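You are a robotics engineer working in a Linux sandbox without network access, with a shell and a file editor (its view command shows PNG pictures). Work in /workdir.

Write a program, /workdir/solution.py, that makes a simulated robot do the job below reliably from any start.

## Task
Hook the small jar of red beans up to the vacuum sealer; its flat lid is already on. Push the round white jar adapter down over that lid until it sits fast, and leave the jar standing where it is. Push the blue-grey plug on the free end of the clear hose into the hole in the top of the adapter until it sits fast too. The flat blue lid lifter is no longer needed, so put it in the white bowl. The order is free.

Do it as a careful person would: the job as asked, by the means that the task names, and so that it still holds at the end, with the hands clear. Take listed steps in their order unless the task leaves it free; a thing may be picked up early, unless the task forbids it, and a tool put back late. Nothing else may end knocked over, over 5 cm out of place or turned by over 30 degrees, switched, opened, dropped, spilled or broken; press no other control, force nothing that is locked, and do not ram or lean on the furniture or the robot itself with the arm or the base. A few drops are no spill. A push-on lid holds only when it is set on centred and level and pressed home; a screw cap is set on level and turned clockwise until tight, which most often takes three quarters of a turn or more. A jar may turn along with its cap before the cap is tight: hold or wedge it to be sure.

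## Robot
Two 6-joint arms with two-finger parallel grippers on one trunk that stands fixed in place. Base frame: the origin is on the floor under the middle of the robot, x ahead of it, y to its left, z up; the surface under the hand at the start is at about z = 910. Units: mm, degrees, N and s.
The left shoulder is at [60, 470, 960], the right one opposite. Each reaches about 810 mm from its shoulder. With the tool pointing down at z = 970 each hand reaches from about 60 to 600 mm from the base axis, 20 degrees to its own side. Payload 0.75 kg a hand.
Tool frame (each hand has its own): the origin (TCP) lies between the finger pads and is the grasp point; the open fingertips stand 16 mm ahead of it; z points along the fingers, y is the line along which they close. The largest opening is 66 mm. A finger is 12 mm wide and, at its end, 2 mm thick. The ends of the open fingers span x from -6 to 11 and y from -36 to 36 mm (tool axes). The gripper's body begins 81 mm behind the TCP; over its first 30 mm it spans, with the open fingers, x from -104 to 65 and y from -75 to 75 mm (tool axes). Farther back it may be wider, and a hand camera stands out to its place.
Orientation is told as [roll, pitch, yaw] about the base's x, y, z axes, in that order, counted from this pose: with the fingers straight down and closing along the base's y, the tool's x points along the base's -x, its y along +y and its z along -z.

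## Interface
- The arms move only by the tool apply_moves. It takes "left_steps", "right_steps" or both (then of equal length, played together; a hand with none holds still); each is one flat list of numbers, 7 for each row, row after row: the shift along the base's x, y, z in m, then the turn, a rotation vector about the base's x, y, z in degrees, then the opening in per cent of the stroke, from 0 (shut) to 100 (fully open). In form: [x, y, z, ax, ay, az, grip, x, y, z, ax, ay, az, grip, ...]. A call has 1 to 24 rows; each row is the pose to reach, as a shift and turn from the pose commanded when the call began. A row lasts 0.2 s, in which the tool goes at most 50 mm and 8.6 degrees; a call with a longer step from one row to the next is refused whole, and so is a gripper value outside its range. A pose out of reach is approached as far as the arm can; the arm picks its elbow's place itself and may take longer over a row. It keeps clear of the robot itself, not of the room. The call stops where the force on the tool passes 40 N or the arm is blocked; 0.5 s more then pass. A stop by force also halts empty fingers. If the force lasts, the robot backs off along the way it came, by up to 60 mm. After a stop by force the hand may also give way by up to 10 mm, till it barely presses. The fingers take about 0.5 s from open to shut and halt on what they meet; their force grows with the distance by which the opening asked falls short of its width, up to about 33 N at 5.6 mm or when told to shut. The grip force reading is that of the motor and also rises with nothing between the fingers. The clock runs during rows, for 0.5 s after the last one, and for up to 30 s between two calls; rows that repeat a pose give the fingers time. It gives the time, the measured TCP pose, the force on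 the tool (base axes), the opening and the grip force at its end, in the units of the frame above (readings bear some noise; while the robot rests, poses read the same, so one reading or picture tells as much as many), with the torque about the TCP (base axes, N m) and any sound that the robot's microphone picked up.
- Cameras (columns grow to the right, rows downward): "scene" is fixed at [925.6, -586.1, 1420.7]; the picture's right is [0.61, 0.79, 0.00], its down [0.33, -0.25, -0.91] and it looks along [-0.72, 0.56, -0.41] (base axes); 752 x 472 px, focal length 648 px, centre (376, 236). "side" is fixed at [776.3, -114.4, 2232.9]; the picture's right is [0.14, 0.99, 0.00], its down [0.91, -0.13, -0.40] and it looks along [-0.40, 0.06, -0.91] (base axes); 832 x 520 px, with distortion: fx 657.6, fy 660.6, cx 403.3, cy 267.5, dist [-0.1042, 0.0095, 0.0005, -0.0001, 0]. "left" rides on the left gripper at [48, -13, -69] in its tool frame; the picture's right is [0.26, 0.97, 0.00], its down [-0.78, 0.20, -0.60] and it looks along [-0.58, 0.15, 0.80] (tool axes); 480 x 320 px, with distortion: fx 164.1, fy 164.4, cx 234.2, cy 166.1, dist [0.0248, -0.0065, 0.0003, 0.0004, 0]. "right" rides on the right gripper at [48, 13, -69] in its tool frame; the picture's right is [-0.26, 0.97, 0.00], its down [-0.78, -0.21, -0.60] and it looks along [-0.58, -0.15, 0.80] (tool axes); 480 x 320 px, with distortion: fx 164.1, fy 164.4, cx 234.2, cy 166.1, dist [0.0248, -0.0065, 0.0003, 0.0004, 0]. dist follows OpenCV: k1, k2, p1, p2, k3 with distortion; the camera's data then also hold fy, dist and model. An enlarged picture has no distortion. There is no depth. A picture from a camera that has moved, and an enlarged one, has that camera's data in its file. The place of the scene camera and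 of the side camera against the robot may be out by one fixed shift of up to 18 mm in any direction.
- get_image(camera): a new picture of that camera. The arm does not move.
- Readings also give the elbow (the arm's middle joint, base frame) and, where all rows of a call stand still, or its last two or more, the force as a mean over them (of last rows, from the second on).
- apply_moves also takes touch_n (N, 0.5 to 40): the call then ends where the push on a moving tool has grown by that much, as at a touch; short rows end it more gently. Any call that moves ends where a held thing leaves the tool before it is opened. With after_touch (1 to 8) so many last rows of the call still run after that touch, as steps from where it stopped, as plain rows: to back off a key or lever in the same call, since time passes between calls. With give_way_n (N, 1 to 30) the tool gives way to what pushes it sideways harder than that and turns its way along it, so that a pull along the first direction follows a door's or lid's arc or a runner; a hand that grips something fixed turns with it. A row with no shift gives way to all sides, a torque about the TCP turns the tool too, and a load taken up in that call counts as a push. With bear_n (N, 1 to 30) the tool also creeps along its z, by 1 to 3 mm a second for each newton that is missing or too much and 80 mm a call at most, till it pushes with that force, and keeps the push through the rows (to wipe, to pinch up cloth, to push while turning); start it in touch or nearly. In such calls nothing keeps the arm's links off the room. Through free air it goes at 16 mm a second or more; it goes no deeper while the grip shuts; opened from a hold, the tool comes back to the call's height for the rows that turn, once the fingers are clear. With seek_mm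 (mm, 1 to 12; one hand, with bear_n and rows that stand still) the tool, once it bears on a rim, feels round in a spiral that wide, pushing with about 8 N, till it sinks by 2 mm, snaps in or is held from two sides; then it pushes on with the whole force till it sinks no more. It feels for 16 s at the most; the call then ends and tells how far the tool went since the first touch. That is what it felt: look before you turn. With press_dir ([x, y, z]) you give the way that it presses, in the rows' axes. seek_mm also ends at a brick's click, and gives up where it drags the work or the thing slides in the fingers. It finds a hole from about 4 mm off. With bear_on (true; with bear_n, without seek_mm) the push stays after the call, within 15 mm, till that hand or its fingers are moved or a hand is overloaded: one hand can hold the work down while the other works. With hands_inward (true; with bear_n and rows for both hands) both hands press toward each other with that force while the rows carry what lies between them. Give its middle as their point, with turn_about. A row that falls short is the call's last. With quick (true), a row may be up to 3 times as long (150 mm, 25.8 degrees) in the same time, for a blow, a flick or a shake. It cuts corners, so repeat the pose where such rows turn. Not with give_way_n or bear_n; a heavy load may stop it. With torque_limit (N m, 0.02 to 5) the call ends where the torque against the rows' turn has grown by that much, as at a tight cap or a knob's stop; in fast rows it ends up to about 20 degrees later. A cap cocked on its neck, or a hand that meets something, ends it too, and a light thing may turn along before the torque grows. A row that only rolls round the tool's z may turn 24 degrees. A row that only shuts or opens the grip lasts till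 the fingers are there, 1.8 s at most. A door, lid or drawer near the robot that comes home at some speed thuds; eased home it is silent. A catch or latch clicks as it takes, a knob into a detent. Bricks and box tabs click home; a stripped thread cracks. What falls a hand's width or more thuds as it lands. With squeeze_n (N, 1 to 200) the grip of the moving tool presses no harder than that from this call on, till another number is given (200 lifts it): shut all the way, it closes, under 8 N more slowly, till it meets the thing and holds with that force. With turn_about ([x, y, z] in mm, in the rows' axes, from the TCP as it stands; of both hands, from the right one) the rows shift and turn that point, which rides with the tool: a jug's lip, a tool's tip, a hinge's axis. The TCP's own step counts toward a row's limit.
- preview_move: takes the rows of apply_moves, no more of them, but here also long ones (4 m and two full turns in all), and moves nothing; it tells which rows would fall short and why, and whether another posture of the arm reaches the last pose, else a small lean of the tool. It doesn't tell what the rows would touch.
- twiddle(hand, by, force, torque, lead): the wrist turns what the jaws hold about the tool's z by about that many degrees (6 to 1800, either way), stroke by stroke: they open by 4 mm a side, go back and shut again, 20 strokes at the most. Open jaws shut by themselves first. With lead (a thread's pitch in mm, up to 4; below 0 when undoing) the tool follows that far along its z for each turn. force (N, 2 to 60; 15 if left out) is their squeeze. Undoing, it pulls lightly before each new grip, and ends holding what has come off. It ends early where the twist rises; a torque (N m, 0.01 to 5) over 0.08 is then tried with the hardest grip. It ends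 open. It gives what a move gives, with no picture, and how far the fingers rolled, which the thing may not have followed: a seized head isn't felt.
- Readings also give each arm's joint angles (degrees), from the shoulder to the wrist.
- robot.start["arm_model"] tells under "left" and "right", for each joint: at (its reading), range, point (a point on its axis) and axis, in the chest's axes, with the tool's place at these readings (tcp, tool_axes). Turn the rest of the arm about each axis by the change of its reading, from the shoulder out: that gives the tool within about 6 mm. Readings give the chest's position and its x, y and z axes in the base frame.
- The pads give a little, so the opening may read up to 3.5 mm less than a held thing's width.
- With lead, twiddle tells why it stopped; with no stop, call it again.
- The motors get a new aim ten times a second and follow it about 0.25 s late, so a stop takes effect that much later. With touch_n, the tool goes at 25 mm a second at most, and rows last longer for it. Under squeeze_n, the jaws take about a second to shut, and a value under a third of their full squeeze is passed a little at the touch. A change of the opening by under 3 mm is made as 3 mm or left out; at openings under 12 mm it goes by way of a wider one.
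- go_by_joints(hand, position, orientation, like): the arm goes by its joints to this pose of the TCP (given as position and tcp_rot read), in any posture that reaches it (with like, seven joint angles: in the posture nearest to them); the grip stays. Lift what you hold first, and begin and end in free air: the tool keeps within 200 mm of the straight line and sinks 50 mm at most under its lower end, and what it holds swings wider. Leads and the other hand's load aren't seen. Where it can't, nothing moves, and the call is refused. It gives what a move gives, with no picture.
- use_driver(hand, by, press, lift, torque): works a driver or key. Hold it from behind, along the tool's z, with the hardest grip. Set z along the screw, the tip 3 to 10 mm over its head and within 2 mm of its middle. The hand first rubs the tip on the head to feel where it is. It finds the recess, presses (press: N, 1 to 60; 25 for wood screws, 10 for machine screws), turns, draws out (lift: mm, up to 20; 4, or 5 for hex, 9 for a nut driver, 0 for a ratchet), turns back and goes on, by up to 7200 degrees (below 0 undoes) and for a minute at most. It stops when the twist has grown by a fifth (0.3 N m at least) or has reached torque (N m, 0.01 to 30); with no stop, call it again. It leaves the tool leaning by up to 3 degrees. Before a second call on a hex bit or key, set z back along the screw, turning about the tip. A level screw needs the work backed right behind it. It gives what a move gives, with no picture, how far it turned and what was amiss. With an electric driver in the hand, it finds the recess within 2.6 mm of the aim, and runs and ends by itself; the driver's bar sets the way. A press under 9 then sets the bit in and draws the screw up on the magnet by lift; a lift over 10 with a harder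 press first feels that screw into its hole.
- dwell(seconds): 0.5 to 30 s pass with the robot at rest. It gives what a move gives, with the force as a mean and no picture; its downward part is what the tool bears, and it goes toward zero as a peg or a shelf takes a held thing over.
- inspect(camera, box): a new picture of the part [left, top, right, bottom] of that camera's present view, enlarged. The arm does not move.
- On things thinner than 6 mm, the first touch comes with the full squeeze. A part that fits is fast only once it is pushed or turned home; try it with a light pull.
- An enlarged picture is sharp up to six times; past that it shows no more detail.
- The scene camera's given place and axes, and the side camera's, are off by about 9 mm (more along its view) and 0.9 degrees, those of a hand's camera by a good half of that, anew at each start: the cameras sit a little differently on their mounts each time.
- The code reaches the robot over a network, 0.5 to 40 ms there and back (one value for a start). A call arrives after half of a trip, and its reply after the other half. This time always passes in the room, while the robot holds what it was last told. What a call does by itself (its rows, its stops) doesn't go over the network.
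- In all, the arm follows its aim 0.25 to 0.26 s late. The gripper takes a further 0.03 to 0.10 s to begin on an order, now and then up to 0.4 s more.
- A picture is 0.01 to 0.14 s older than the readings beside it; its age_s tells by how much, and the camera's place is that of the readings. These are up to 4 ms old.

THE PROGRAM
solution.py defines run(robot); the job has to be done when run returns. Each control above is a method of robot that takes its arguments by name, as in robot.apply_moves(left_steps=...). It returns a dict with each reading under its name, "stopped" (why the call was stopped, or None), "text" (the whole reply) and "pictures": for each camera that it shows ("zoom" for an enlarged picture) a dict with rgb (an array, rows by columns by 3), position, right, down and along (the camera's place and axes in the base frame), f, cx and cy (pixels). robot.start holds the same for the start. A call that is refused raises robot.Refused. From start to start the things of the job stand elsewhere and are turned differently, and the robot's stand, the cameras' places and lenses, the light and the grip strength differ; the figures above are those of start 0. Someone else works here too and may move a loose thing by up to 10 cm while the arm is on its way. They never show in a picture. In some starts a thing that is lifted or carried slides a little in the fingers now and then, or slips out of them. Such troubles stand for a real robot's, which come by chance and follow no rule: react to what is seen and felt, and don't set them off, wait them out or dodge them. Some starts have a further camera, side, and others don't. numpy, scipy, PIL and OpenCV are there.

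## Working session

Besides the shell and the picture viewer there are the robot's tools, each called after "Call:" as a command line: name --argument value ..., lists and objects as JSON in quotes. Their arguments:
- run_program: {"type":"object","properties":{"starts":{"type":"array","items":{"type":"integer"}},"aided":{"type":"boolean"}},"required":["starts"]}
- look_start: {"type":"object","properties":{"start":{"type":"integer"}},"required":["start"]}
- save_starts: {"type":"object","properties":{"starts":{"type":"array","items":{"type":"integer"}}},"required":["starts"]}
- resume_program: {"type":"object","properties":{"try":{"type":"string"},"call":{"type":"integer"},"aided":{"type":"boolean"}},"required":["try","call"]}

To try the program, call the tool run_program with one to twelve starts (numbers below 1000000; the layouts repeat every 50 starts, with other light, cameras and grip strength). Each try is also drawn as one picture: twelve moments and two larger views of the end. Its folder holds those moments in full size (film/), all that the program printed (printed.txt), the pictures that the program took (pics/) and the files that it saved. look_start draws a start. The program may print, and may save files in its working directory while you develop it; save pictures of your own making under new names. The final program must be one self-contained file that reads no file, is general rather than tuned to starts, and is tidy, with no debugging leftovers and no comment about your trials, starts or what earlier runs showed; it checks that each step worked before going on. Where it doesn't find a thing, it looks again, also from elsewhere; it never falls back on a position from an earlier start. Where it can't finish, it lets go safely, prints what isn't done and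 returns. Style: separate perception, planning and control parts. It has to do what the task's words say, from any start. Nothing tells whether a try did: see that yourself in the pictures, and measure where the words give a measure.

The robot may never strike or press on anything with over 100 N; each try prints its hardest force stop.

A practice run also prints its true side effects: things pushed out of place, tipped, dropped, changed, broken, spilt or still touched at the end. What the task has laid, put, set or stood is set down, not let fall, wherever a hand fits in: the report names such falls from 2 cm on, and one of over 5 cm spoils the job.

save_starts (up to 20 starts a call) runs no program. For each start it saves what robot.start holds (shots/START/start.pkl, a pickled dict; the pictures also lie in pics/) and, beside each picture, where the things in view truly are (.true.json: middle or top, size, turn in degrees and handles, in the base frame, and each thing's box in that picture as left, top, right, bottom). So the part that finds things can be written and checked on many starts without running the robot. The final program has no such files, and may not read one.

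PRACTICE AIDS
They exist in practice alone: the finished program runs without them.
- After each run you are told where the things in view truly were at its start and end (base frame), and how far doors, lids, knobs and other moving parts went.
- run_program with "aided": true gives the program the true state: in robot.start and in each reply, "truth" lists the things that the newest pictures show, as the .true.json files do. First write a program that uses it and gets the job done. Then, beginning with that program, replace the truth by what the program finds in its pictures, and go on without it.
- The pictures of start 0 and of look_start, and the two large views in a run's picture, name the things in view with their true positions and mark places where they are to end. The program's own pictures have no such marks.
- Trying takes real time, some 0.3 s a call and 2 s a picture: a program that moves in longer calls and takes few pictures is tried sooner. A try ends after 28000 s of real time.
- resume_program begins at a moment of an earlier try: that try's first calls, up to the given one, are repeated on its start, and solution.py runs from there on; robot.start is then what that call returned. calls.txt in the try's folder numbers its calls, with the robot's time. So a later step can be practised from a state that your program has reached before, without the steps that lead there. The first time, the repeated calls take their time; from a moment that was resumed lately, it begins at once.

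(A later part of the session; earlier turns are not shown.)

```bash
cd /workdir && cat src/p6_job.py
```

```text
# ---------------------------------------------------------------------- the job

SEARCH_SPOTS = (("left", 450, 280), ("left", 350, 120), ("left", 540, 100), ("right", 380, -60),
                ("right", 530, -130), ("right", 350, -270))
MOST_TROUBLES = 8


class Job:
    def __init__(self, robot):
        self.link = Link(robot)
        self.arms = {side: Arm(self.link, side) for side in SHOULDERS}
        self.cameras = {name: Camera(self.link, name) for name in self.link.first_pictures}
        self.layout = Layout()
        self.steps = {LIFTER: self.stow_lifter, ADAPTER: self.fit_adapter, PLUG: self.fit_plug}
        self.done, self.handled = set(), set()

    # Moving about

    def travel(self, arm, goal):
        for _ in range(3):
            way = route(self.layout, arm.side, self.link.slants[arm.side], arm.pose, goal, arm.grip, arm.load, arm.hold)
            if way is None:
                raise Trouble(f"the {arm.side} hand has no free way")
            arm.follow(way)
            dbg('travel miss %.0f mm %.0f deg' % (norm(arm.pose.p - goal.p), norm(turn_vector(arm.pose.R @ goal.R.T))))  #dbg
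            if norm(arm.pose.p - goal.p) < 30 and norm(turn_vector(arm.pose.R @ goal.R.T)) < 12:
                return
        raise Trouble(f"the {arm.side} arm fell short of its aim")

    def park(self, *sides):
        for side in sides:
            if norm(self.arms[side].pose.p - home(side).p) > 30:
                self.travel(self.arms[side], home(side))

    def use(self, side):
        """This arm, with the other one out of its way."""
        self.park(*(other for other in SHOULDERS if other != side))
        return self.arms[side]

    def look_from(self, arm, tool):
        self.travel(arm, tool)
        arm.set_grip(WIDE_OPEN)
        self.cameras[arm.side].calibrate()
        return self.cameras[arm.side]

    # Finding things

    def survey(self):
        """Places the things that still matter, roughly by the scene camera and then exactly by a hand's camera."""
        served = {BOWL: LIFTER, ADAPTER: ADAPTER, JAR: ADAPTER, CAPPED_JAR: PLUG, LIFTER: LIFTER, PLUG: PLUG}
        kinds = [kind for kind, step in served.items()
                 if step not in self.done and (kind is not CAPPED_JAR or ADAPTER in self.done)]
        self.park(*SHOULDERS)
        before, glimpses = self.layout, Layout({kind: self.layout[kind] for kind in self.layout if kind not in kinds})
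        for kind in kinds:
            for pose in self.candidates(self.cameras["scene"], kind, glimpses)[:1]:
                glimpses[kind] = pose
                dbg_pose('glimpse', kind, pose)  #dbg
        self.layout = Layout({**before, **glimpses})
        for kind in kinds:
            if kind is JAR and self.adapter_lies_on_jar():
                self.layout[JAR] = before[JAR]
            elif kind is LIFTER and kind in self.handled and self.bowl_holds_lifter():
                self.finish(LIFTER)
            elif not (any(self.check(kind, pose) for pose in self.hunches(kind, glimpses, before)) or self.find(kind)):
                self.layout.pop(kind, None)

    def hunches(self, kind, glimpses, before):
        """Where to look for the thing first."""
        poses = [layout[kind] for layout in (glimpses, before) if kind in layout]
        if kind is ADAPTER and kind in self.handled and JAR in before:
            poses.insert(len(poses) - 1, Pose(before[JAR].p - 8 * UP))
        return poses

    def adapter_lies_on_jar(self):
        return ADAPTER in self.handled and ADAPTER in self.layout and self.layout[ADAPTER].p[2] > TABLE + 70

    @staticmethod
    def candidates(camera, kind, known):
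        poses = [kind.grounded(fit.pose) for fit in camera.search(kind, known)]
        return [pose for pose in poses if known.gap(flat(pose.at(kind.middle))[None], [kind]) > 3]

    def check(self, kind, pose):
        """Measures the thing from a hand near this pose and notes it there; gives that hand's camera, or None."""
        views = lookouts(self.layout, pose.at(kind.middle), SHOULDERS, (25, 10, 40), (190, 250, 310), OVER_ALL,
                         [kind, JAR] if kind is ADAPTER else [kind])
        for side, tool in views[:1] + views[5:6]:
            camera = self.look_from(self.use(side), tool)
            fit = camera.measure(kind, kind.around(pose, 24), 45)
            if fit and not kind.long and fit.support < 0.65:
                # A weak fit may be another round thing, with the right one farther off.
                fit = camera.measure(kind, [pose], 80)
                dbg('WIDE', kind.name, fit and fit.support)  #dbg
            if fit and norm(shift := flat(fit.pose.at(kind.middle) - pose.at(kind.middle))) > 20:
                fit = camera.measure(kind, kind.around(pose.moved(shift), 24), 30)
            if fit and fit.seen > 0.6 and fit.support > (0.7 if kind.long else 0.5):
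                from_hand = self.link.tool(side).inverse() * fit.pose
                if not kind.long and fit.support > 0.6:
                    self.link.level_by(side, fit.pose.axis)
                self.layout[kind] = levelled(kind, self.link.tool(side) * from_hand)
                dbg_pose('check ' + side, kind, self.link.tool(side) * from_hand, fit)  #dbg
                return camera
        return None

    def viewpoints(self):
        """The fixed cameras, then the hands' cameras from one place after another."""
        for camera in self.cameras.values():
            if not camera.on_hand:
                self.park(*SHOULDERS)
                yield camera
        for side, x, y in SEARCH_SPOTS:
            for _, tool in lookouts(self.layout, np.array([x, y, TABLE]), [side], (25, 40, 10), (360, 320), OVER_ALL,
                                    list(self.layout))[:1]:
                yield self.look_from(self.use(side), tool)

    def find(self, kind):
        """Looks for the thing all over the table; tells whether it was found."""
        dbg('FIND', kind.name)  #dbg
        return any(self.check(kind, pose) for camera in self.viewpoints()
                   for pose in self.candidates(camera, kind, self.layout))

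    def bowl_holds_lifter(self):
        camera = BOWL in self.layout and self.check(BOWL, self.layout[BOWL])
        view = camera and camera.zoom(self.layout[BOWL].at(BOWL.corners), 5)
        return bool(view) and lifter_shows_in(view, self.layout[BOWL])

    # Taking and setting down

    def close_in(self, arm, kind, grasp):
        """Nears the thing by sight; gives the tool's pose for this grasp, or None if it is not where planned for."""
        planned = self.layout[kind]

        def aim(standoff):
            return backed(grip_frame(kind, self.layout[kind]) * grasp, standoff)

        self.travel(arm, aim(STANDOFFS[0]))
        for standoff, doubt in zip(STANDOFFS, (30, 10, 5)):
            for _ in range(3):
                arm.reach(aim(standoff), 1.0 + standoff / 15)
                fit = self.cameras[arm.side].measure(kind, kind.around(self.layout[kind], 12 * (doubt > 20)), doubt)
                if fit is None or kind.strayed(planned, fit.pose):
                    arm.follow([backed(arm.pose, STANDOFFS[0] - standoff)])
                    return None
                self.layout[kind] = levelled(kind, fit.pose)
                dbg_pose('standoff %d' % standoff, kind, fit.pose, fit)  #dbg
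                if norm(arm.pose.p - aim(standoff).p) < 1.0 + standoff / 5:
                    break
        self.handled.add(kind)
        return aim(0)

    def take(self, kind, transfer):
        """Grips the thing and lifts it; tells False if it is not where it was planned for."""
        arm, grip = self.use(transfer.side), GRIPS[kind]
        dbg('take', kind.name, transfer.side, 'final', transfer.final, 'cost %.1f' % transfer.cost, joints_of(arm.side, grip_frame(kind, self.layout[kind]) * transfer.grasp).round())  #dbg
        arm.set_grip(grip.opening)
        tool = self.close_in(arm, kind, transfer.grasp)
        if tool is None:
            return False
        if kind.long:
            arm.reach(tool.moved(5 * UP), 1.5, tries=2, pace=6.0)
            arm.set_grip(grip.widths[1] + 2)
            arm.bear(2, rows=6)
        else:
            arm.reach(tool, 1.2, tries=2, pace=6.0)
        dbg('miss', arm.pose.inverse().at(tool.p))  #dbg
        arm.set_grip(0)
        dbg('width', self.link.opening(arm.side))  #dbg
        if not grip.widths[0] < self.link.opening(arm.side) < grip.widths[1]:
            arm.set_grip(grip.opening)
            arm.follow([backed(tool, STANDOFFS[0])])
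            raise Trouble(f"the fingers missed the {kind.name}")
        arm.load, arm.hold, arm.taken_at = kind, hold_of(kind, arm.pose, self.layout[kind]), arm.pose
        arm.rise(30)
        return True

    def slide_lifter(self, side, touch, shift):
        """Draws the lid lifter along the table and looks where it has come to lie."""
        arm = self.use(side)
        dbg('slide', side, shift, joints_of(side, grip_frame(LIFTER, self.layout[LIFTER]) * touch).round())  #dbg
        arm.set_grip(0)
        if tool := self.close_in(arm, LIFTER, touch):
            arm.reach(tool, 1.5, tries=2, pace=6.0)
            arm.drag(shift)
            arm.rise(30)
            self.layout[LIFTER] = self.layout[LIFTER].moved(shift)
        if not self.check(LIFTER, self.layout[LIFTER]):
            self.survey()

    def review_hold(self, arm):
        """Measures anew how the load sits in the fingers; a large change needs a clear fit."""
        fit = self.cameras[arm.side].measure(arm.load, arm.load_poses(10), 10)
        dbg_hold(arm, fit)  #dbg
        if fit:
            hold, point = hold_of(arm.load, arm.pose, fit.pose), GRIPS[arm.load].point
            if fit.support > 0.7 or norm(hold.at(point) - arm.hold.at(point)) < 8:
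                arm.hold = hold

    def let_go(self, arm, wider=0):
        """Opens the fingers and draws them back, rising all the way."""
        if arm.load not in self.done:
            self.layout[arm.load] = arm.pose * arm.hold
        arm.set_grip(GRIPS[arm.load].opening + wider)
        away = flat(-arm.pose.axis) + max(-arm.pose.axis[2], 0.4) * UP
        arm.follow([arm.pose.moved(30 * away), arm.pose.moved(60 * away + 20 * UP)], 12.0)

    def set_down(self, arm, pose):
        """Lowers the load to this pose, in which it rests, and lets go."""
        self.review_hold(arm)
        tool = pose * arm.hold.inverse()
        arm.reach(tool.moved(10 * UP), 2.0)
        arm.follow([tool.moved(-2 * UP)], 4.0)
        dbg_look(self, 'lowered')  #dbg
        self.let_go(arm)
        dbg_look(self, 'released')  #dbg

    def put_on_table(self, arm, pose):
        self.travel(arm, pose.moved(35 * UP) * arm.hold.inverse())
        self.set_down(arm, pose)

    def fetch(self, kind):
        """Takes the thing in a grasp that serves its goal, first moving it to a handier spot if need be."""
        for attempt in range(6):
            for _ in range(2):
                if kind is LIFTER and (slide := plan_slide(self.layout)):
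                    self.slide_lifter(*slide)
            planned = self.layout[kind]
            transfer = plan_transfer(self.layout, kind, goal_of(self.layout, kind), 4.0 + 1.5 * attempt)
            if transfer is None:
                raise Trouble(f"there is no room to take the {kind.name}")
            if not self.take(kind, transfer):
                dbg('NOT WHERE PLANNED')  #dbg
                self.survey()
            elif transfer.final:
                return self.arms[transfer.side]
            else:
                spot = rolled_along(kind, transfer.end, planned, self.layout[kind])
                self.put_on_table(self.arms[transfer.side], spot)
                if not self.check(kind, self.layout[kind]):
                    self.survey()
        raise Trouble(f"the {kind.name} could not be taken")

    def carry(self, arm, height):
        """Brings the load to this height over its goal; gives its pose at the goal."""
        end, _ = best_end(self.layout, arm.load, arm.side, arm.hold, goal_of(self.layout, arm.load), arm.pose)
        if end is None:
            raise Trouble(f"the {arm.load.name} cannot be brought to its place in this grasp")
        self.travel(arm, end.moved(height * UP) * arm.hold.inverse())
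        dbg('carried', arm.load.name, joints_of(arm.side, arm.pose).round())  #dbg
        return end

    def onlookers(self, arm, point):
        """Groups of cameras that may watch the arm's load at this point; the other hand goes to its posts in turn."""
        posts = watch_posts(self.layout, point, self.cameras["scene"].pose().p)
        posted = (self.look_from(self.arms["right"], post) for post in posts)
        own = [self.cameras[arm.side]] if arm.load is PLUG and in_own_sight(arm.hold) else []
        yield [*itertools.islice(posted, 1), self.cameras["scene"], *own]
        yield from ([camera] for camera in posted)
        if "side" in self.cameras:
            yield [self.cameras["side"]]

    def guide(self, arm):
        """Brings the load over its seat; gives a guide for the rest of the way."""
        seat = SEATS[arm.load]
        for _ in range(3):
            carried = arm.hold
            self.carry(arm, seat.stages[0] + 16)
            self.review_hold(arm)
            if angle_between(carried.axis, arm.hold.axis) < 10:
                break
        return Guide(arm, seat, self.layout[seat.base], self.onlookers)

    # The steps

    def stow_lifter(self):
        arm = self.fetch(LIFTER)
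        camera = self.cameras[arm.side]
        end = self.carry(arm, 75)
        for height, doubt in ((75, 25), (35, 10)):
            arm.reach(end.moved(height * UP) * arm.hold.inverse(), 3.0)
            view = camera.zoom(self.layout[BOWL].at(BOWL.corners), doubt)
            if view:
                view.cover((arm.pose * arm.hold).at(LIFTER.corners), 8)
            fit = camera.fit(view, BOWL, [self.layout[BOWL]], doubt)
            if fit is None:
                raise Trouble("the bowl was not seen under the lid lifter")
            dbg_pose('bowl', BOWL, fit.pose, fit)  #dbg
            self.layout[BOWL] = Pose(fit.pose.at([0, 0, BOWL_REST]) - BOWL_REST * UP)
            end = in_bowl(self.layout[BOWL], end.R)
        self.set_down(arm, end)
        if not self.bowl_holds_lifter():
            raise Trouble("the lid lifter is not in the bowl")
        self.finish(LIFTER)

    def fit_adapter(self):
        arm = self.fetch(ADAPTER)
        snaps = self.link.snaps
        next(self.guide(arm).entries())
        self.let_go(arm)
        dbg_look(self, 'adapter released')  #dbg
        for _ in range(2):
            if self.link.snaps == snaps:
                self.press_adapter(arm, snaps)
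        dbg_look(self, 'adapter pressed')  #dbg
        if self.link.snaps == snaps:
            raise Trouble("the adapter did not snap onto the lid")

    def press_adapter(self, arm, snaps):
        """Presses on the middle of the adapter with the shut fingertips."""
        arm.set_grip(0)
        for height, doubt in ((45, 15), (14, 6)):
            arm.reach(pressing_pose(self.layout[ADAPTER].at(HOLE.p) + height * UP), 2.0)
            fit = self.cameras[arm.side].measure(ADAPTER, [self.layout[ADAPTER]], doubt)
            if fit is None:
                raise Trouble("the adapter was not seen on the jar")
            dbg_pose('press look', ADAPTER, fit.pose, fit)  #dbg
            self.layout[ADAPTER] = levelled(ADAPTER, fit.pose)
        hole = self.layout[ADAPTER].at(HOLE.p)
        arm.reach(pressing_pose(hole + 7 * UP), 1.2)
        arm.follow([pressing_pose(hole)], 4.0)
        arm.press(FINGERTIP, snaps)
        arm.rise(60)

    def fit_plug(self):
        arm = self.fetch(PLUG)
        snaps, guide = self.link.snaps, self.guide(arm)
        for _ in guide.entries():
            axes = guide.gap().R
            if arm.press(arm.hold.p, snaps, give=1.0):
                break
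        self.finish(PLUG)
        arm.bear(2)
        self.let_go(arm, wider=16)
        dbg_look(self, 'plug released')  #dbg
        if not guide.sees_it_home(axes):
            self.done.remove(PLUG)
            raise Trouble("the plug did not stay in the adapter")

    def finish(self, kind):
        self.done.add(kind)
        if kind is ADAPTER:
            self.layout = self.layout.capped(Pose(self.layout[ADAPTER].p))
        else:
            self.layout.pop(kind, None)

    def clear_hands(self):
        """Sets down what is still held and parks the hands."""
        for arm in self.arms.values():
            if arm.load:
                arm.stay(4)
                if arm.is_empty() or arm.load in self.done:
                    arm.set_grip(GRIPS[arm.load].opening)
            if arm.pose.p[2] < OVER_ALL + 45:
                arm.rise(20)
        for arm in self.arms.values():
            if arm.load:
                place = resting_place(self.layout, arm.load, arm.side, arm.hold, arm.pose, arm.taken_at)
                self.put_on_table(self.use(arm.side), place)
        self.park(*SHOULDERS)

    def next_step(self, troubles):
        """The thing to deal with next, or None; one that gave trouble waits for the other.

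        The plug comes last, since its hose then arches through the space over the table."""
        order = (ADAPTER, LIFTER) if adapter_goes_first(self.layout) else (LIFTER, ADAPTER)
        open_steps = [kind for kind in (*order, PLUG) if kind not in self.done and troubles[kind] < MOST_TROUBLES
                      and (kind is not PLUG or ADAPTER in self.done)]
        return min(open_steps, key=lambda kind: (kind is PLUG, troubles[kind] // 2), default=None)

    def do(self):
        for side, arm in self.arms.items():
            arm.set_grip(WIDE_OPEN)
            self.cameras[side].calibrate()
        troubles, surveyed = collections.Counter(), False
        while kind := self.next_step(troubles):
            try:
                if surveyed:
                    self.steps[kind]()
                else:
                    self.clear_hands()
                    self.survey()
                    surveyed = True
            except (Trouble, np.linalg.LinAlgError) as trouble:
                print(f"Trouble: {trouble}")
                dbg('TROUBLE', trouble)  #dbg
                troubles[kind] += 1
                surveyed = False
            if self.link.snaps and ADAPTER not in self.done and ADAPTER in self.layout:
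                self.finish(ADAPTER)
        try:
            self.clear_hands()
        except Trouble as trouble:
            print(f"Trouble: {trouble}")
        for kind in self.steps:
            if kind not in self.done:
                print(f"Not done: the {kind.name} is not in its place")


def run(robot):
    Job(robot).do()
```

```bash
cd /workdir && cat src/p5_ctrl.py
```

```text
# ---------------------------------------------------------------------- control

class Link:
    """The robot's calls, with the newest readings kept at hand.

    A hand truly stands at a slant to its reading, which stays about the same in the plane of its arm."""

    def __init__(self, robot):
        self.robot = robot
        self.first_pictures = robot.start["pictures"]
        self.readings = dict(robot.start)
        self.snaps = 0
        self.slants_seen = {side: [] for side in SHOULDERS}
        self.slants = {side: np.zeros(3) for side in SHOULDERS}

    def call(self, name, **arguments):
        try:
            reply = getattr(self.robot, name)(**arguments)
        except self.robot.Refused as refusal:
            raise Trouble(f"{name} was refused: {refusal}") from refusal
        self.readings.update(reply)
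        self.snaps += any(line.startswith("heard") and "snap" in line for line in reply["text"].splitlines())
        return reply

    def reading(self, side):
        axes = Rotation.from_euler("xyz", self.readings[f"{side}_tcp_rot"], degrees=True).as_matrix()
        return Pose(self.readings[f"{side}_position"], axes @ FINGERS_DOWN)

    def tool(self, side):
        return slanted(side, self.reading(side), self.slants[side])

    def as_read(self, side, tool):
        read = tool
        for _ in range(4):
            read = tool.moved(0, -arm_plane(side, read) @ self.slants[side])
        return read

    def level_by(self, side, axis):
        """Learns the hand's slant from an upright thing that its camera sees with this axis."""
        rest = turn_vector(turn_between(axis, UP)) @ arm_plane(side, self.reading(side))
        self.slants_seen[side].append(self.slants[side] + rest)
        self.slants[side] = np.median(self.slants_seen[side], axis=0)
        dbg('slant', side, self.slants[side])  #dbg

    def opening(self, side):
        return self.readings[f"{side}_opening"]


class Arm:
    """One arm. Its joints stick until their aim leads them by some play, which the moves make up for."""

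    PLAY = np.array([0.12, 0.88, 0.48, 0.2, 0.2, 0.2])
    MOST_ROWS = 24

    def __init__(self, link, side):
        self.link, self.side = link, side
        self.lead = np.zeros(6)
        self.grip = WIDE_OPEN
        self.load, self.hold, self.taken_at = None, None, None

    @property
    def pose(self):
        return self.link.tool(self.side)

    def is_empty(self):
        return self.link.opening(self.side) < 3

    def load_poses(self, doubt):
        """Where the load should be and, if there is much doubt, how it may have swung between the pads."""
        point = GRIPS[self.load].point
        angles = (0, -12, 12, -24, 24, -38, 38) if doubt > 9 else (0,)
        return [self.pose * tool_with(point, self.hold.at(point), about_y(angle) @ self.hold.R) for angle in angles]

    def send(self, rows, **options):
        """Plays rows of (shift, turn); tells why the call was stopped, if it was."""
        steps = [float(value) for shift, rotation in rows
                 for value in (*(shift / 1000), *rotation, 100 * self.grip / WIDE_OPEN)]
        stopped = self.link.call("apply_moves", **{f"{self.side}_steps": steps}, **options)["stopped"]
        if stopped:
            self.lead = np.zeros(6)
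        return stopped

    def stay(self, count, **options):
        return self.send([(np.zeros(3), np.zeros(3))] * count, **options)

    def follow(self, poses, pace=30.0):
        """Goes through these poses, but no farther than the first that is out of reach."""
        start = self.link.reading(self.side)
        joints, lead, aims = joints_of(self.side, start), self.lead, [start]
        for pose in way_through([start, *(self.link.as_read(self.side, pose) for pose in poses)], pace, 6.0):
            step = joints_of(self.side, pose) - joints
            joints = joints + step
            lead = np.where(step > 0.04, np.maximum(lead, 0.92 * self.PLAY),
                            np.where(step < -0.04, np.minimum(lead, -0.92 * self.PLAY), lead))
            aims.append(tool_of(self.side, joints + lead - self.lead))
        aims = [start, *way_through(aims, 48.0, 8.3), aims[-1]]
        for first in range(0, len(aims) - 1, self.MOST_ROWS):
            base, *part = aims[first:first + self.MOST_ROWS + 1]
            stopped = self.send([(aim.p - base.p, turn_vector(aim.R @ base.R.T)) for aim in part])
            if stopped:
                raise Trouble(f"the {self.side} arm was {stopped}")
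            if "out of reach" in self.link.readings["text"]:
                break
        self.lead = np.clip(lead + joints - joints_of(self.side, self.link.reading(self.side)), -self.PLAY, self.PLAY)
        if self.load and self.is_empty():
            raise Trouble(f"the {self.load.name} slipped out of the fingers")

    def reach(self, goal, tolerance=1.5, tries=3, pace=20.0):
        """Goes straight to the goal through free air and makes up for what it falls short."""
        for _ in range(tries):
            if norm(self.pose.p - goal.p) < tolerance and norm(turn_vector(self.pose.R @ goal.R.T)) < 1.0:
                break
            self.follow([goal], pace)
            if norm(self.pose.p - goal.p) > 30:
                raise Trouble(f"the {self.side} arm fell short of its aim")

    def rise(self, height):
        """Goes straight up, first taking back whatever push the hand exerts."""
        start = self.pose
        for _ in range(4):
            self.follow([self.pose.moved((start.p[2] + height - self.pose.p[2]) * UP)], 12.0)
            if self.pose.p[2] > start.p[2] + 0.6 * height:
                break

    def set_grip(self, opening):
        if opening != self.grip or abs(self.link.opening(self.side) - opening) > 3:
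            self.grip = opening
            self.stay(3)
        if opening > 0:
            self.load = None

    def bear(self, force, rows=10):
        """Presses straight down with this force; tells whether the arm could."""
        stopped = self.stay(rows, bear_n=force, press_dir=[0, 0, -1])
        dbg('bear', force, self.pose.p, self.link.readings[self.side + '_ft_force'], 'snaps', self.link.snaps, stopped, truth_line())  #dbg
        self.lead = np.zeros(6)
        return not stopped

    def drag(self, shift):
        """Bears lightly on what lies under the fingertips and draws it along by this shift."""
        if self.bear(3):
            self.send([(share * shift, np.zeros(3)) for share in np.linspace(0, 1, 14)], bear_n=3, press_dir=[0, 0, -1])
        dbg('dragged', shift, self.pose.p, self.link.readings[self.side + '_ft_force'], truth_line())  #dbg

    def press(self, point, snaps, give=-np.inf):
        """Presses down harder and harder with this point of the tool; tells if one more snap than `snaps` came.

        It leaves off if half the force has not made the point sink by `give`."""
        if self.link.snaps == snaps and self.bear(4):
            start = self.pose.at(point)
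            for force in (8, 12, 16, 20, 23, 26, 30):
                drift = self.pose.at(point) - start
                if self.link.snaps > snaps or (force > 16 and -drift[2] < give):
                    break
                self.ease_sideways(drift)
                if not self.bear(force):
                    break
        return self.link.snaps > snaps

    def ease_sideways(self, drift):
        """Takes back a sideways push, which would drag the work or stop the press early."""
        shift = 0.15 * flat(self.link.readings[f"{self.side}_ft_force"]) - flat(drift)
        if norm(shift) > 1.5:
            self.send([(unit(shift) * min(norm(shift), 3), np.zeros(3))] * 2)
            dbg('ease', shift, self.link.readings[self.side + '_ft_force'])  #dbg


class Guide:
    """Steers the thing that an arm holds into its seat by what the witnesses see."""

    def __init__(self, arm, seat, base_pose, onlookers):
        self.arm, self.seat, self.base_pose, self.onlookers = arm, seat, base_pose, onlookers
        self.place = Pose(base_pose.at(seat.frame.p))
        self.witnesses, self.doubt, self.aim = [], 0.0, np.zeros(3)

    def gap(self):
        """The thing's pose in the seat's frame, carried on from the last look by the arm's readings."""
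        return self.place.inverse() * self.arm.pose * self.arm.hold

    def off_aim(self):
        return norm(flat(self.gap().p - self.aim))

    def ask(self, witness, doubt):
        solids = finger_solids(self.arm.link.opening(self.arm.side))
        gaps = [self.place.inverse() * pose for pose in self.arm.load_poses(doubt)]
        sighting = witness.report(gaps, doubt, [self.arm.hold.inverse().at(solid) for solid in solids])
        dbg_report(witness, sighting)  #dbg
        return sighting

    def muster(self, doubt):
        """Takes on one group of onlookers after another as witnesses until views from different sides agree."""
        self.witnesses, self.doubt, sightings = [], doubt, {}
        for cameras in self.onlookers(self.arm, self.base_pose.at(self.seat.frame.p)):
            self.witnesses = [witness for witness in self.witnesses if witness.camera not in cameras]
            for camera in cameras:
                rides = camera.name == self.arm.side
                base_pose = self.place.moved(-self.seat.frame.p) if rides else self.base_pose
                witness = Witness(camera, self.seat, base_pose, rides)
                if sighting := self.ask(witness, self.doubt):
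                    self.witnesses.append(witness)
                    sightings[witness] = sighting
            agreed = {witness: sighting for witness, sighting in sightings.items()
                      if any(map(sighting.crosses, sightings.values()))}
            if any(witness in agreed for witness in self.witnesses):
                self.witnesses = [witness for witness in self.witnesses if witness in agreed]
                self.believe(agreed)
                return
        self.witnesses = self.witnesses[:1]
        if not self.witnesses:
            raise Trouble(f"the {self.seat.kind.name} and the {self.seat.base.name} were not both seen")
        self.believe({witness: sightings[witness] for witness in self.witnesses})

    def believe(self, sightings):
        """Corrects the hold and the seat's place by these witnesses' sightings."""
        expected, paired = self.gap(), len(sightings) > 1
        gap = fuse([Sighting(expected, np.eye(6) * (self.doubt / 3) ** 2),
                    *(sighting.blurred(0.02) if paired else witness.rectified(sighting).blurred(0.004)
                      for witness, sighting in sightings.items())])
        if paired:
            for witness, sighting in sightings.items():
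                witness.learn(sighting, gap)
        point = GRIPS[self.seat.kind].point
        held = tool_with(point, (self.arm.pose * self.arm.hold).at(point), gap.R)
        self.arm.hold, self.place = self.arm.pose.inverse() * held, Pose(held.p - gap.p)
        self.doubt = 4.0 if norm(gap.p - expected.p) < 4 else 8.0
        dbg_gap(self, gap)  #dbg

    def watch(self):
        for _ in range(2):
            sightings = {witness: self.ask(witness, self.doubt) for witness in self.witnesses}
            if any(sightings.values()):
                self.believe({witness: sighting for witness, sighting in sightings.items() if sighting})
                return
            self.doubt = 25.0
        raise Trouble(f"the {self.seat.kind.name} was lost from sight")

    def lined_up(self, tolerance):
        return self.off_aim() < tolerance and angle_between(self.gap().axis, UP) < 1.0 + tolerance

    def move(self, height):
        gap = self.gap()
        tilted = angle_between(gap.axis, UP) > 0.8 and height > 4
        axes = turn_between(gap.axis, UP) @ gap.R if tilted else gap.R
        self.arm.follow([self.place * Pose(self.aim + height * UP, axes) * self.arm.hold.inverse()], 8.0)
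        dbg('     move', height, self.gap().p, '%.1f' % angle_between(self.gap().axis, UP))  #dbg

    def settle(self, height, tolerance):
        """Moves to this height over the seat, again if the joints stuck or slipped past it."""
        for _ in range(3):
            self.move(height)
            if self.lined_up(tolerance) and abs(self.gap().p[2] - height) < 1.3 + tolerance:
                break

    def line_up(self, height):
        tolerance = self.seat.tolerance + (height - self.seat.stages[-1]) / 12
        for _ in range(4):
            self.settle(height, 0.7 * tolerance)
            self.watch()
            if self.lined_up(tolerance):
                break
        if not self.lined_up(tolerance + 6):
            raise Trouble(f"the {self.seat.kind.name} could not be lined up")

    def enter(self):
        """Lowers the thing step by step; tells whether it got down and stayed in line."""
        slack, snaps = self.seat.slack, self.arm.link.snaps
        self.settle(2, self.seat.tolerance + 0.1)
        for height in self.seat.entry:
            self.move(height)
            if self.arm.link.snaps > snaps:
                return True
            if self.gap().p[2] > height + slack + 1.5:
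                return False
        self.watch()
        return self.gap().p[2] < self.seat.entry[-1] + slack + 1.5 and self.off_aim() < slack

    def entries(self):
        """Lines the thing up and enters it, yielding when it is in.

        If it catches, or more is asked for, it backs out and tries again, a little to one side after another."""
        self.muster(33.0)
        for heading in (None, None, 90, 270, 0, 180, 45, 225):
            self.aim = np.zeros(3) if heading is None else 0.9 * level(heading)
            for height in self.seat.stages:
                self.line_up(height)
                if height == self.seat.stages[0] and len(self.witnesses) < 2:
                    self.muster(15.0)
            if self.enter():
                yield
            self.arm.rise(self.seat.stages[0] - self.gap().p[2])
            self.doubt = 10.0
            self.watch()
        raise Trouble(f"the {self.seat.kind.name} did not go into its seat")

    def sees_it_home(self, axes):
        """Whether a witness sees the thing, now let go with these axes, stand in its seat."""
        sightings = (witness.report([Pose(-self.seat.depth * UP, axes)], 10.0, []) for witness in self.witnesses)
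        return any(each and each.pose.p[2] < 0 and angle_between(each.pose.axis, UP) < 15 for each in sightings)
```

```bash
cd /workdir && cat src/p4_plan.py
```

```text
# --------------------------------------------------- planning: arm kinematics

UPPER_ARM, FOREARM, HAND = 306.0, 300.0, 200.0
FINGERS_DOWN = np.diag([-1.0, 1.0, -1.0])
WIDE_OPEN = 66.0
MARGIN = 4.0

# Waist, shoulder lean, elbow bend, forearm roll, wrist pitch, hand roll. The lean keeps the elbow
# from swinging out behind the robot, the pitch keeps the wrist away from its singular posture.
JOINT_LIMITS = np.array([[-110, -15, 24, -150, 20, -160], [110, 78, 150, 150, 119, 160]], float)
JOINT_COMFORT = np.array([[-80, -5, 45, -50, 40, -70], [80, 60, 135, 50, 108, 70]], float)


def tool_axes(heading, tilt):
    """Fingers leaning from straight down toward this heading, with the hand camera on the near side."""
    return about_z(heading) @ about_y(-tilt) @ FINGERS_DOWN


def tool_with(local, point, axes):
    """The tool pose with these axes that has its point `local` at `point`."""
    return Pose(point - axes @ local, axes)


def backed(tool, distance):
    return tool.moved(-distance * tool.axis)


def joints_of(side, tool):
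    wrist = tool.p - HAND * tool.axis - SHOULDERS[side]
    span = np.clip(norm(wrist), 20, UPPER_ARM + FOREARM - 0.01)
    lean = angle_between(UP, wrist) - np.degrees(
        np.arccos((UPPER_ARM ** 2 + span ** 2 - FOREARM ** 2) / (2 * UPPER_ARM * span)))
    bend = np.degrees(np.arccos((span ** 2 - UPPER_ARM ** 2 - FOREARM ** 2) / (2 * UPPER_ARM * FOREARM)))
    hand = (about_z(heading_of(wrist)) @ about_y(lean + bend)).T @ tool.R
    turns = np.arctan2(hand[1, 2], hand[0, 2]), np.arccos(hand[2, 2].clip(-1, 1)), np.arctan2(hand[2, 1], -hand[2, 0])
    return np.array([heading_of(wrist), lean, bend, *np.degrees(turns)])


def arm_plane(side, tool):
    return about_z(heading_of(backed(tool, HAND).p - SHOULDERS[side]))


def slanted(side, tool, slant):
    """The tool turned about its TCP by this rotation vector in the axes of its arm's plane."""
    return tool.moved(0, arm_plane(side, tool) @ slant)


def elbow_of(side, joints):
    return SHOULDERS[side] + UPPER_ARM * (about_z(joints[0]) @ about_y(joints[1]))[:, 2]


def tool_of(side, joints):
    forearm = about_z(joints[0]) @ about_y(joints[1] + joints[2])
    axes = forearm @ about_z(joints[3]) @ about_y(joints[4]) @ about_z(joints[5])
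    return Pose(elbow_of(side, joints) + FOREARM * forearm[:, 2] + HAND * axes[:, 2], axes)


def strain(side, tool):
    """0 for an easy posture, about 1 for each joint at its limit, infinite beyond."""
    joints = joints_of(side, tool)
    used = np.maximum((joints - JOINT_COMFORT) / (JOINT_LIMITS - JOINT_COMFORT), 0)
    return float(np.sum(used ** 2)) if used.max() <= 1 else np.inf


def home(side):
    return Pose(SHOULDERS[side] + [260, 0, 210], FINGERS_DOWN)


# -------------------------------------------------------- planning: collisions

def filled_box(xs, ys, zs):
    return box(*(np.linspace(low, high, int((high - low) / 26) + 2) for low, high in (xs, ys, zs)))


GRIPPER_BODY = np.concatenate([
    filled_box((-20, 20), (-76, 76), (-97, -72)),
    filled_box((20, 63), (-28, 28), (-97, -72)),
    filled_box((-121, 6), (-28, 28), (-134, -92)),
    lathe([(35, z) for z in range(-230, -120, 25)], 8),
])

# Inner and outer radius, and depth under the rim of bottom and top.
BOWL_WALL = ((0, 39, np.inf, 60), (34, 49, 60, 52), (44, 57, 52, 44), (52, 63, 44, 36), (58, 69, 36, 24), (65, 75, 24, 0))


def arm_points(side, tool, opening):
    """Points on the fingers, and points on the rest of the gripper and the forearm."""
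    tips = np.concatenate([edge for solid in finger_solids(opening)
                           for edge in (*np.linspace(solid[:4], solid[4:8], 6), solid[8:])])
    forearm = np.linspace(backed(tool, HAND).p, elbow_of(side, joints_of(side, tool)), 8)
    return tool.at(tips), np.concatenate([tool.at(GRIPPER_BODY), forearm - 35 * UP, forearm + 35 * UP])


class Layout(dict):
    """The poses in which the job's things are believed to be, by their kinds."""

    def __missing__(self, kind):
        raise Trouble(f"the {kind.name} was not found")

    def with_pose(self, kind, pose):
        return Layout({**self, kind: pose})

    def capped(self, pose):
        """The layout once the adapter sits on the jar in this pose."""
        rest = {kind: self[kind] for kind in self if kind not in (JAR, ADAPTER)}
        return Layout({**rest, CAPPED_JAR: pose})

    def front(self):
        """The least x at which the table is known to bear a thing."""
        return min(pose.at(kind.middle)[0] for kind, pose in self.items())

    def obstacles(self, without):
        """Upright rings as rows of x, y, inner radius, outer radius, bottom and top."""
        rings = []
        for kind, pose in self.items():
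            if kind in without:
                continue
            top, centre = pose.at(kind.corners)[:, 2].max(), pose.at(kind.middle)[:2]
            if kind is LIFTER:
                rings += [[*pose.at([0, 0, z])[:2], 0, 18, 0, top] for z in range(-44, 45, 22)]
            elif kind is ADAPTER:
                rings += [[*centre, 0, 22, 0, top], [*centre, 0, 45, 0, top - 18]]
            elif kind is JAR:
                rings += [[*centre, 0, 36, 0, top], [*centre, 0, 41, 0, top - 26]]
            elif kind is CAPPED_JAR:
                rings += [[*centre, 0, 22, 0, top], [*centre, 0, 45, top - 52, top - 18], [*centre, 0, 41, 0, top - 52]]
            elif kind is BOWL:
                rings += [[*centre, inner, outer, top - low, top - high] for inner, outer, low, high in BOWL_WALL]
            else:
                rings.append([*centre, 0, kind.radius, 0, top])
        return np.array(rings).reshape(-1, 6)

    def gap(self, points, without=()):
        """Least distance of these points from any thing."""
        rings, heights = self.obstacles(without), points[:, 2:]
        radii = np.linalg.norm(points[:, None, :2] - rings[:, :2], axis=-1)
        aside = np.maximum(np.maximum(rings[:, 2] - radii, radii - rings[:, 3]), 0)
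        beyond = np.maximum(np.maximum(rings[:, 4] - heights, heights - rings[:, 5]), 0)
        return np.hypot(aside, beyond).min(initial=999)

    def clearance(self, side, tool, opening, touching=(), without=()):
        """Least distance of the arm from the table and the things, but of the fingers from those they touch."""
        tips, body = arm_points(side, tool, opening)
        over_table = 1.5 * (body[:, 2].min() - TABLE) - 10
        return min(self.gap(tips, [*touching, *without]), self.gap(body, without), over_table)

    def room_for(self, load, side, tool, hold):
        """Least distance of the arm and of the load that it holds from the table and the other things."""
        corners = (tool * hold).at(load.corners[::5])
        return min(self.clearance(side, tool, GRIPS[load].widths[1], without=[load]), self.gap(corners, [load]),
                   corners[:, 2].min() - TABLE)

    def cost(self, side, tools, opening, touching=(), without=()):
        """How awkward the worst of these tool poses is; infinite if one is out of reach or too near something."""
        worst = max(strain(side, tool) for tool in tools)
        if worst == np.inf:
            return worst
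        room = min(self.clearance(side, tool, opening, touching, without) for tool in tools)
        return worst + (max(45 - room, 0) / 20) ** 2 + (max(17 - room, 0) / 4) ** 2 if room > MARGIN else np.inf


# ----------------------------------------------------------- planning: grasps

class Grip:
    """Where a thing is taken, and its grasps: (awkwardness, tool pose in the thing's grip frame)."""

    def __init__(self, point, widths, opening, grasps):
        self.point, self.widths, self.opening, self.grasps = np.array(point, float), widths, opening, grasps


def round_knob():
    return [(0.0, tool_with([3.5, 0, 4], np.zeros(3), tool_axes(heading, tilt)))
            for heading in range(-105, 106, 15) for tilt in (20, 32, 44, 56)]


def across_bar(offsets, skews, opening):
    """Grasps across a bar that lies along x, with the lower fingertip just over the table."""
    grasps, leans = [], range(-30, 51, 10)
    for heading, skew, lean, roll, offset in itertools.product((0, 180), skews, leans, (0, -12, 12), offsets):
        axes = about_z(skew) @ turn([roll, 0, 0]) @ tool_axes(heading, lean)
        lowest = (box([-5, 5], [-opening / 2, opening / 2], [0]) @ axes.T)[:, 2].min()
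        awkward = 1.4 * (roll != 0) + 0.8 * (skew != 0) + 0.4 * (lean > 30) + abs(offset) / 50
        grasps.append((awkward, tool_with(FINGERTIP, np.array([offset, 0, max(-lowest - 5.5, -4.5)]), axes)))
    return grasps


GRIPS = {
    ADAPTER: Grip([0, 0, 50], (38, 45), WIDE_OPEN, round_knob()),
    LIFTER: Grip([5.5, 0, 0], (8, 27), 46.0, across_bar((0, -30, 18), (0,), 46.0)),
    PLUG: Grip([0, 0, 29], (9.5, 21), 34.0, across_bar((0, 4, -7), (0, -15, 15), 34.0)),
}
STANDOFFS = (110.0, 45.0, 16.0)


def levelled(kind, pose):
    """The pose of a thing at rest, rid of the tilt that its measurement has."""
    point = GRIPS[kind].point if kind in GRIPS else kind.middle
    axes = np.eye(3)
    if kind.long:
        axes = lying(heading_of(pose.axis))
        axes = axes @ about_z(90 * round(heading_of(axes.T @ pose.R[:, 0]) / 90))
    return tool_with(point, pose.at(point), axes)


def rolled_along(kind, pose, before, after):
    """The pose rolled about the thing's length by the quarter turns that lie between two other poses of it."""
    quarters = round(heading_of(before.R.T @ after.R[:, 0]) / 90)
    return kind.placed(pose.at(kind.middle), pose.R @ about_z(90 * quarters))


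def grip_frame(kind, pose):
    return Pose(pose.at(GRIPS[kind].point), about_z(heading_of(pose.axis) if kind.long else 0))


def hold_of(kind, tool, pose):
    """How the thing sits in the tool once gripped: between the pads, and a long thing squared to them."""
    hold, point = tool.inverse() * pose, GRIPS[kind].point
    axes = hold.R
    if kind.long:
        face = axes[:, np.abs(axes[1, :2]).argmax()]
        axes = turn_between(face, [0, np.sign(face[1]), 0]) @ axes
    return tool_with(point, hold.at(point) * [1, 0, 1], axes)


class Goal:
    """Poses in which a thing may end, the things that the fingers then come near, and what a hold costs there."""

    def __init__(self, poses, near=(), sides=("left", "right"), hold_cost=lambda hold: 0.0, final=True):
        self.poses, self.near, self.sides, self.hold_cost, self.final = poses, near, sides, hold_cost, final


class Transfer:
    """One hand's way to take a thing (grasp, in its grip frame) to an end pose."""

    def __init__(self, side, grasp, end, final, cost):
        self.side, self.grasp, self.end, self.final, self.cost = side, grasp, end, final, cost


def lift_cost(layout, kind, side, tool, hold):
    """What it costs that a hand far out must draw in, past other things, while it lifts or lowers its load."""
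    low = tool.moved(30 * UP)
    top = tool_of(side, raised_joints(side, low, OVER_ALL + 35))
    if norm(flat(top.p - low.p)) < 5:
        return 0.0
    drawn_in, upright = (min(layout.room_for(kind, side, step, hold) for step in steps_between(low, end, 20, 10))
                         for end in (top, low.moved((top.p[2] - low.p[2]) * UP)))
    return (max(min(upright, 30) - drawn_in, 0) / 9) ** 2


def best_end(layout, kind, side, hold, goal, now):
    """The goal pose, and its cost, that suits a thing held at `hold` in the tool, which is at `now`."""
    best, least = None, np.inf
    for end in goal.poses:
        tool = end * hold.inverse()
        turned = (norm(turn_vector(tool.R @ now.R.T)) / 130) ** 2
        if turned + strain(side, tool) < least:
            cost = turned + layout.cost(side, [tool, tool.moved(60 * UP)], GRIPS[kind].opening, goal.near, [kind])
            if cost < least and (cost := cost + lift_cost(layout, kind, side, tool, hold)) < least:
                best, least = end, cost
    return best, least


def possible_picks(layout, kind, sides=("left", "right"), most_awkward=np.inf):
    """(cost, side, grasp) of every way to take the thing where it is, the easiest first."""
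    frame, grip = grip_frame(kind, layout[kind]), GRIPS[kind]
    picks = [(awkward + layout.cost(side, [backed(frame * grasp, d) for d in (0, 40, 100)], grip.opening, [kind]),
              side, grasp) for side in sides for awkward, grasp in grip.grasps if awkward <= most_awkward]
    return sorted((pick for pick in picks if pick[0] < np.inf), key=lambda pick: pick[0])


def plan_direct(layout, kind, goal, picks):
    pose, best = levelled(kind, layout[kind]), None
    frame = grip_frame(kind, pose)
    for pick_cost, side, grasp in picks:
        if best and pick_cost > best.cost:
            break
        hold = hold_of(kind, frame * grasp, pose)
        cost = pick_cost + goal.hold_cost(hold)
        if side in goal.sides and cost < (best.cost if best else np.inf):
            cost += lift_cost(layout, kind, side, frame * grasp, hold)
            end, end_cost = best_end(layout, kind, side, hold, goal, frame * grasp)
            if end is not None and (best is None or cost + end_cost < best.cost):
                best = Transfer(side, grasp, end, goal.final, cost + end_cost)
    return best


def free_spots(layout, kind):
    """Resting poses on bare table among the other things, the handiest first."""
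    pose = levelled(kind, layout[kind])
    here = pose.at(kind.middle)
    if here[2] > TABLE + kind.rest + 15:
        here[2] = TABLE + kind.rest
    if kind is PLUG:
        # The hose draws the plug back from any place but those to the side of it.
        points, turns, handiest = here + np.outer((35, -35, 60, -60), np.cross(UP, pose.axis)), (0,), here
    else:
        points = box(np.arange(layout.front() + 25, 540, 35), np.arange(-175, 250, 35), [here[2]])
        turns, handiest = ((0, 45, -45, 90) if kind.long else (0,)), np.array([400, 0, here[2]])
    spots = [(norm(point - handiest) + abs(angle), kind.placed(point, about_z(angle) @ pose.R))
             for point in points for angle in turns
             if layout.gap(point[None], [kind]) > kind.radius + 35 and not under_hose(layout, kind, point)]
    return [spot for _, spot in sorted(spots, key=lambda spot: spot[0])]


def under_hose(layout, kind, point):
    if kind is PLUG or PLUG not in layout:
        return False
    return norm(flat(point - layout[PLUG].at([0, 0, 100]))) < kind.radius + 90


def plan_transfer(layout, kind, goal, good_enough):
    """Straight to the goal if one grasp serves both ends well enough, else first to a spot from which one does."""
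    picks = possible_picks(layout, kind)
    direct = plan_direct(layout, kind, goal, picks)
    if direct and direct.cost < good_enough:
        return direct
    best, least = direct, direct.cost if direct else np.inf
    fetched = 0
    for spot in free_spots(layout, kind):
        first = plan_direct(layout, kind, Goal([spot] if kind.long else turned_poses(spot), final=False), picks[:24])
        if first:
            then = layout.with_pose(kind, spot)
            most_awkward = np.inf if kind is PLUG else 0.0
            onward = plan_direct(then, kind, goal, possible_picks(then, kind, goal.sides, most_awkward))
            fetched += 1
            if onward and max(first.cost, onward.cost) + 0.7 < least:
                best, least = first, max(first.cost, onward.cost) + 0.7
            if (best is not direct and least < 2.2) or fetched > (20 if best else 80):
                break
    return best


def resting_place(layout, kind, side, hold, now, taken_at):
    """Where a thing in the hand can be put back: as it lay, on a free spot, or from the pose that took it."""
    lay = layout[kind]
    spots = [lay] * int(lay.at(kind.middle)[2] < TABLE + kind.rest + 15) + free_spots(layout, kind)
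    for spot in spots:
        end, _ = best_end(layout, kind, side, hold, Goal([spot] if kind.long else turned_poses(spot)), now)
        if end is not None:
            return end
    held = taken_at.moved(3 * UP) * hold
    return max(held, kind.grounded(held), key=lambda pose: pose.p[2])


def turned_poses(pose, step=15):
    return [Pose(pose.p, about_z(angle) @ pose.R) for angle in range(0, 360, step)]


BOWL_REST = 35.0


def in_bowl(bowl, axes):
    """The pose with these axes in which the lid lifter rests across the bowl."""
    return LIFTER.grounded(LIFTER.placed(bowl.p, axes), bowl.p[2] + BOWL_REST)


def in_own_sight(hold):
    """Whether the hand's camera looks down past a plug held like this, onto the hole."""
    return hold.axis[0] > 0


def plug_hold_cost(hold):
    """Infinite if the fingers would meet the adapter's knob before the plug is home."""
    finger = finger_solids(16)[0]
    edges = hold.inverse().at(np.concatenate(np.linspace(finger[:4], finger[4:8], 26)))
    over_knob = np.hypot(edges[:, 0], edges[:, 1]) < 22
    if edges[over_knob, 2].min() - SEATS[PLUG].depth < KNOB_TOP - RECESS_FLOOR + 2.5:
        return np.inf
    return 0.0 if in_own_sight(hold) else 1.2


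def goal_of(layout, kind):
    if kind is LIFTER:
        axes = levelled(kind, layout[kind]).R
        return Goal([in_bowl(layout[BOWL], about_z(angle) @ axes) for angle in range(0, 360, 15)])
    seat = SEATS[kind]
    seated = seat.home(layout[seat.base])
    if kind is ADAPTER:
        return Goal(turned_poses(seated), [JAR], ["left"])
    return Goal(turned_poses(seated.moved(seat.depth * UP), 10), [CAPPED_JAR], ["left"], plug_hold_cost)


# ------------------------------------------- planning: a hemmed-in lid lifter

LIFTER_BAR = box([0, 11], [-12, 0, 12], np.linspace(-59, 59, 9))
TOUCHES = [tool_with(FINGERTIP, np.array([offset, 0, 16]), tool_axes(heading, tilt) @ about_z(roll))
           for offset in (-46, -10, 26) for heading in range(0, 360, 20)
           for tilt in (0, 15, 30, 45) for roll in (0, 50, -50)]


def room_along(layout, shift):
    """Least distance of the lid lifter from the other things on the way of this shift."""
    points = layout[LIFTER].at(LIFTER_BAR)
    return min(layout.gap(points + share * shift, [LIFTER]) for share in np.linspace(0, 1, 5))


def lifter_cost(layout, most_awkward=np.inf):
    """How hard it is to grip the lid lifter where it lies and to lift it."""
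    easiest = min([pick[0] for pick in possible_picks(layout, LIFTER, most_awkward=most_awkward)], default=99)
    return easiest + 15 * (room_along(layout, 50 * UP) < 6)


def adapter_goes_first(layout):
    """Whether the lid lifter is easier to take once the adapter is on the jar."""
    if not all(kind in layout for kind in (LIFTER, ADAPTER, JAR)):
        return False
    return lifter_cost(layout.capped(SEATS[ADAPTER].home(layout[JAR]))) < lifter_cost(layout) - 0.2


def plan_slide(layout):
    """(side, touch, shift) by which shut fingertips draw the lid lifter into the open; None if that gains nothing."""
    best, least = None, lifter_cost(layout)
    if least < 6:
        return None
    frame, room = grip_frame(LIFTER, layout[LIFTER]), min(room_along(layout, 0) - 1, 8)
    touches = sorted(((layout.cost(side, [frame * touch, backed(frame * touch, 100)], 0, [LIFTER]), side, touch)
                      for side in SHOULDERS for touch in TOUCHES), key=lambda entry: entry[0])[:30]
    for shift in (length * level(heading) for length in (35, 70) for heading in range(0, 360, 20)):
        end = layout[LIFTER].moved(shift)
        if end.p[0] < layout.front() or under_hose(layout, LIFTER, end.p) or room_along(layout, shift) < room:
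            continue
        onward = lifter_cost(layout.with_pose(LIFTER, end), 0.4) + norm(shift) / 100
        for touch_cost, side, touch in touches:
            if touch_cost + onward < least:
                cost = onward + max(touch_cost, layout.cost(side, [(frame * touch).moved(shift)], 0, [LIFTER]))
                if cost < least:
                    best, least = (side, touch, shift), cost
    return best


# --------------------------------------------------- planning: looks and routes

HAND_CAMERA = np.array([48.0, 0.0, -69.0])
FREE_SIGHT = about_y(-8) @ UP
OVER_ALL = TABLE + 175


def lookouts(layout, point, sides, tilts, distances, floor, of=(), across=np.zeros(3)):
    """(side, tool pose) from which a hand's camera has a view of the point, the best first.

    The first of the tilts and of the distances are the ones preferred, and views square to `across`."""
    found = []
    for side, swing, tilt, distance in itertools.product(sides, (0, -20, 20, -40, 40), tilts, distances):
        axes = tool_axes(heading_of(point - SHOULDERS[side]) + swing, tilt)
        tool = tool_with(HAND_CAMERA + distance * FREE_SIGHT, point, axes)
        if tool.p[2] > floor:
            blocked = layout.gap(np.linspace(tool.at(HAND_CAMERA), point, 12), of) < 20
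            cost = 3 * blocked + abs(swing) / 100 + abs(tilt - tilts[0]) / 25 + abs(distance - distances[0]) / 100
            cost += 2 * (unit(flat(tool.axis)) @ across) ** 4
            found.append((cost + layout.cost(side, [tool], WIDE_OPEN), side, tool))
    return [(side, tool) for cost, side, tool in sorted(found, key=lambda entry: entry[0]) if cost < np.inf]


def pressing_pose(point):
    """The left tool's pose with its shut fingertips on this point."""
    heading = heading_of(point - SHOULDERS["left"])
    tools = [tool_with(FINGERTIP, point, tool_axes(heading, tilt)) for tilt in (10, 17, 24, 31, 38)]
    return min(tools, key=lambda tool: strain("left", tool.moved(25 * UP)) + angle_between(tool.axis, -UP) / 30)


def watch_posts(layout, point, eye):
    """Poses from which the right hand's camera sees the point from another side than a camera at `eye` does."""
    views = [tool for _, tool in lookouts(layout, point, ["right"], (52, 60, 44, 68, 36), range(250, 500, 30),
                                          TABLE + 120, list(layout), unit(flat(point - eye)))]
    posts = []
    for tool in views:
        if all(angle_between(tool.axis, post.axis) > 18 for post in posts):
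            posts.append(tool)
    return posts[:3]


def raised_joints(side, tool, height):
    """The joints that bring the tool up to this height, drawn in toward the shoulder as far as its reach needs."""
    tool = tool.moved(max(height - tool.p[2], 0) * UP)
    wrist = backed(tool, HAND).p - SHOULDERS[side]
    farthest = np.sqrt(max((0.955 * (UPPER_ARM + FOREARM)) ** 2 - wrist[2] ** 2, 1))
    tool = tool.moved(min(farthest - norm(flat(wrist)), 0) * unit(flat(wrist)))
    return np.clip(joints_of(side, tool), *JOINT_LIMITS)


def route(layout, side, slant, start, goal, opening, load=None, hold=None):
    """Poses from start to goal: up, across by the joints at the least height that clears all, and down.

    The plug goes as straight as the joints allow, so that its hose is not led round anything."""

    def clear(tool):
        if load is None:
            return tool.p[2] > OVER_ALL - 10 and layout.clearance(side, tool, opening) > 35
        return layout.room_for(load, side, tool, hold) > 28

    if layout.clearance(side, goal, opening, without=[load]) <= 0:
        return None
    for straightness in (1, 0.7, 0.4, 0) if load is PLUG else (0,):
        for height in np.arange(min(start.p[2], goal.p[2]), TABLE + 330 - 90 * straightness, 15):
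            ends = [raised_joints(side, slanted(side, end, -slant), height) for end in (start, goal)]
            count = int(np.abs(ends[1] - ends[0]).max() / 3.5) + 2
            swing = [slanted(side, tool_of(side, joints), slant) for joints in np.linspace(*ends, count)]
            line = np.linspace(swing[0].p, swing[-1].p, len(swing))
            across = [tool.moved(straightness * (point - tool.p)) for tool, point in zip(swing, line)]
            reachable = (strain(side, slanted(side, tool, -slant)) < np.inf for tool in across[1:-1] if straightness)
            if all(reachable) and all(map(clear, across)):
                return [*across, goal]
    return None
```

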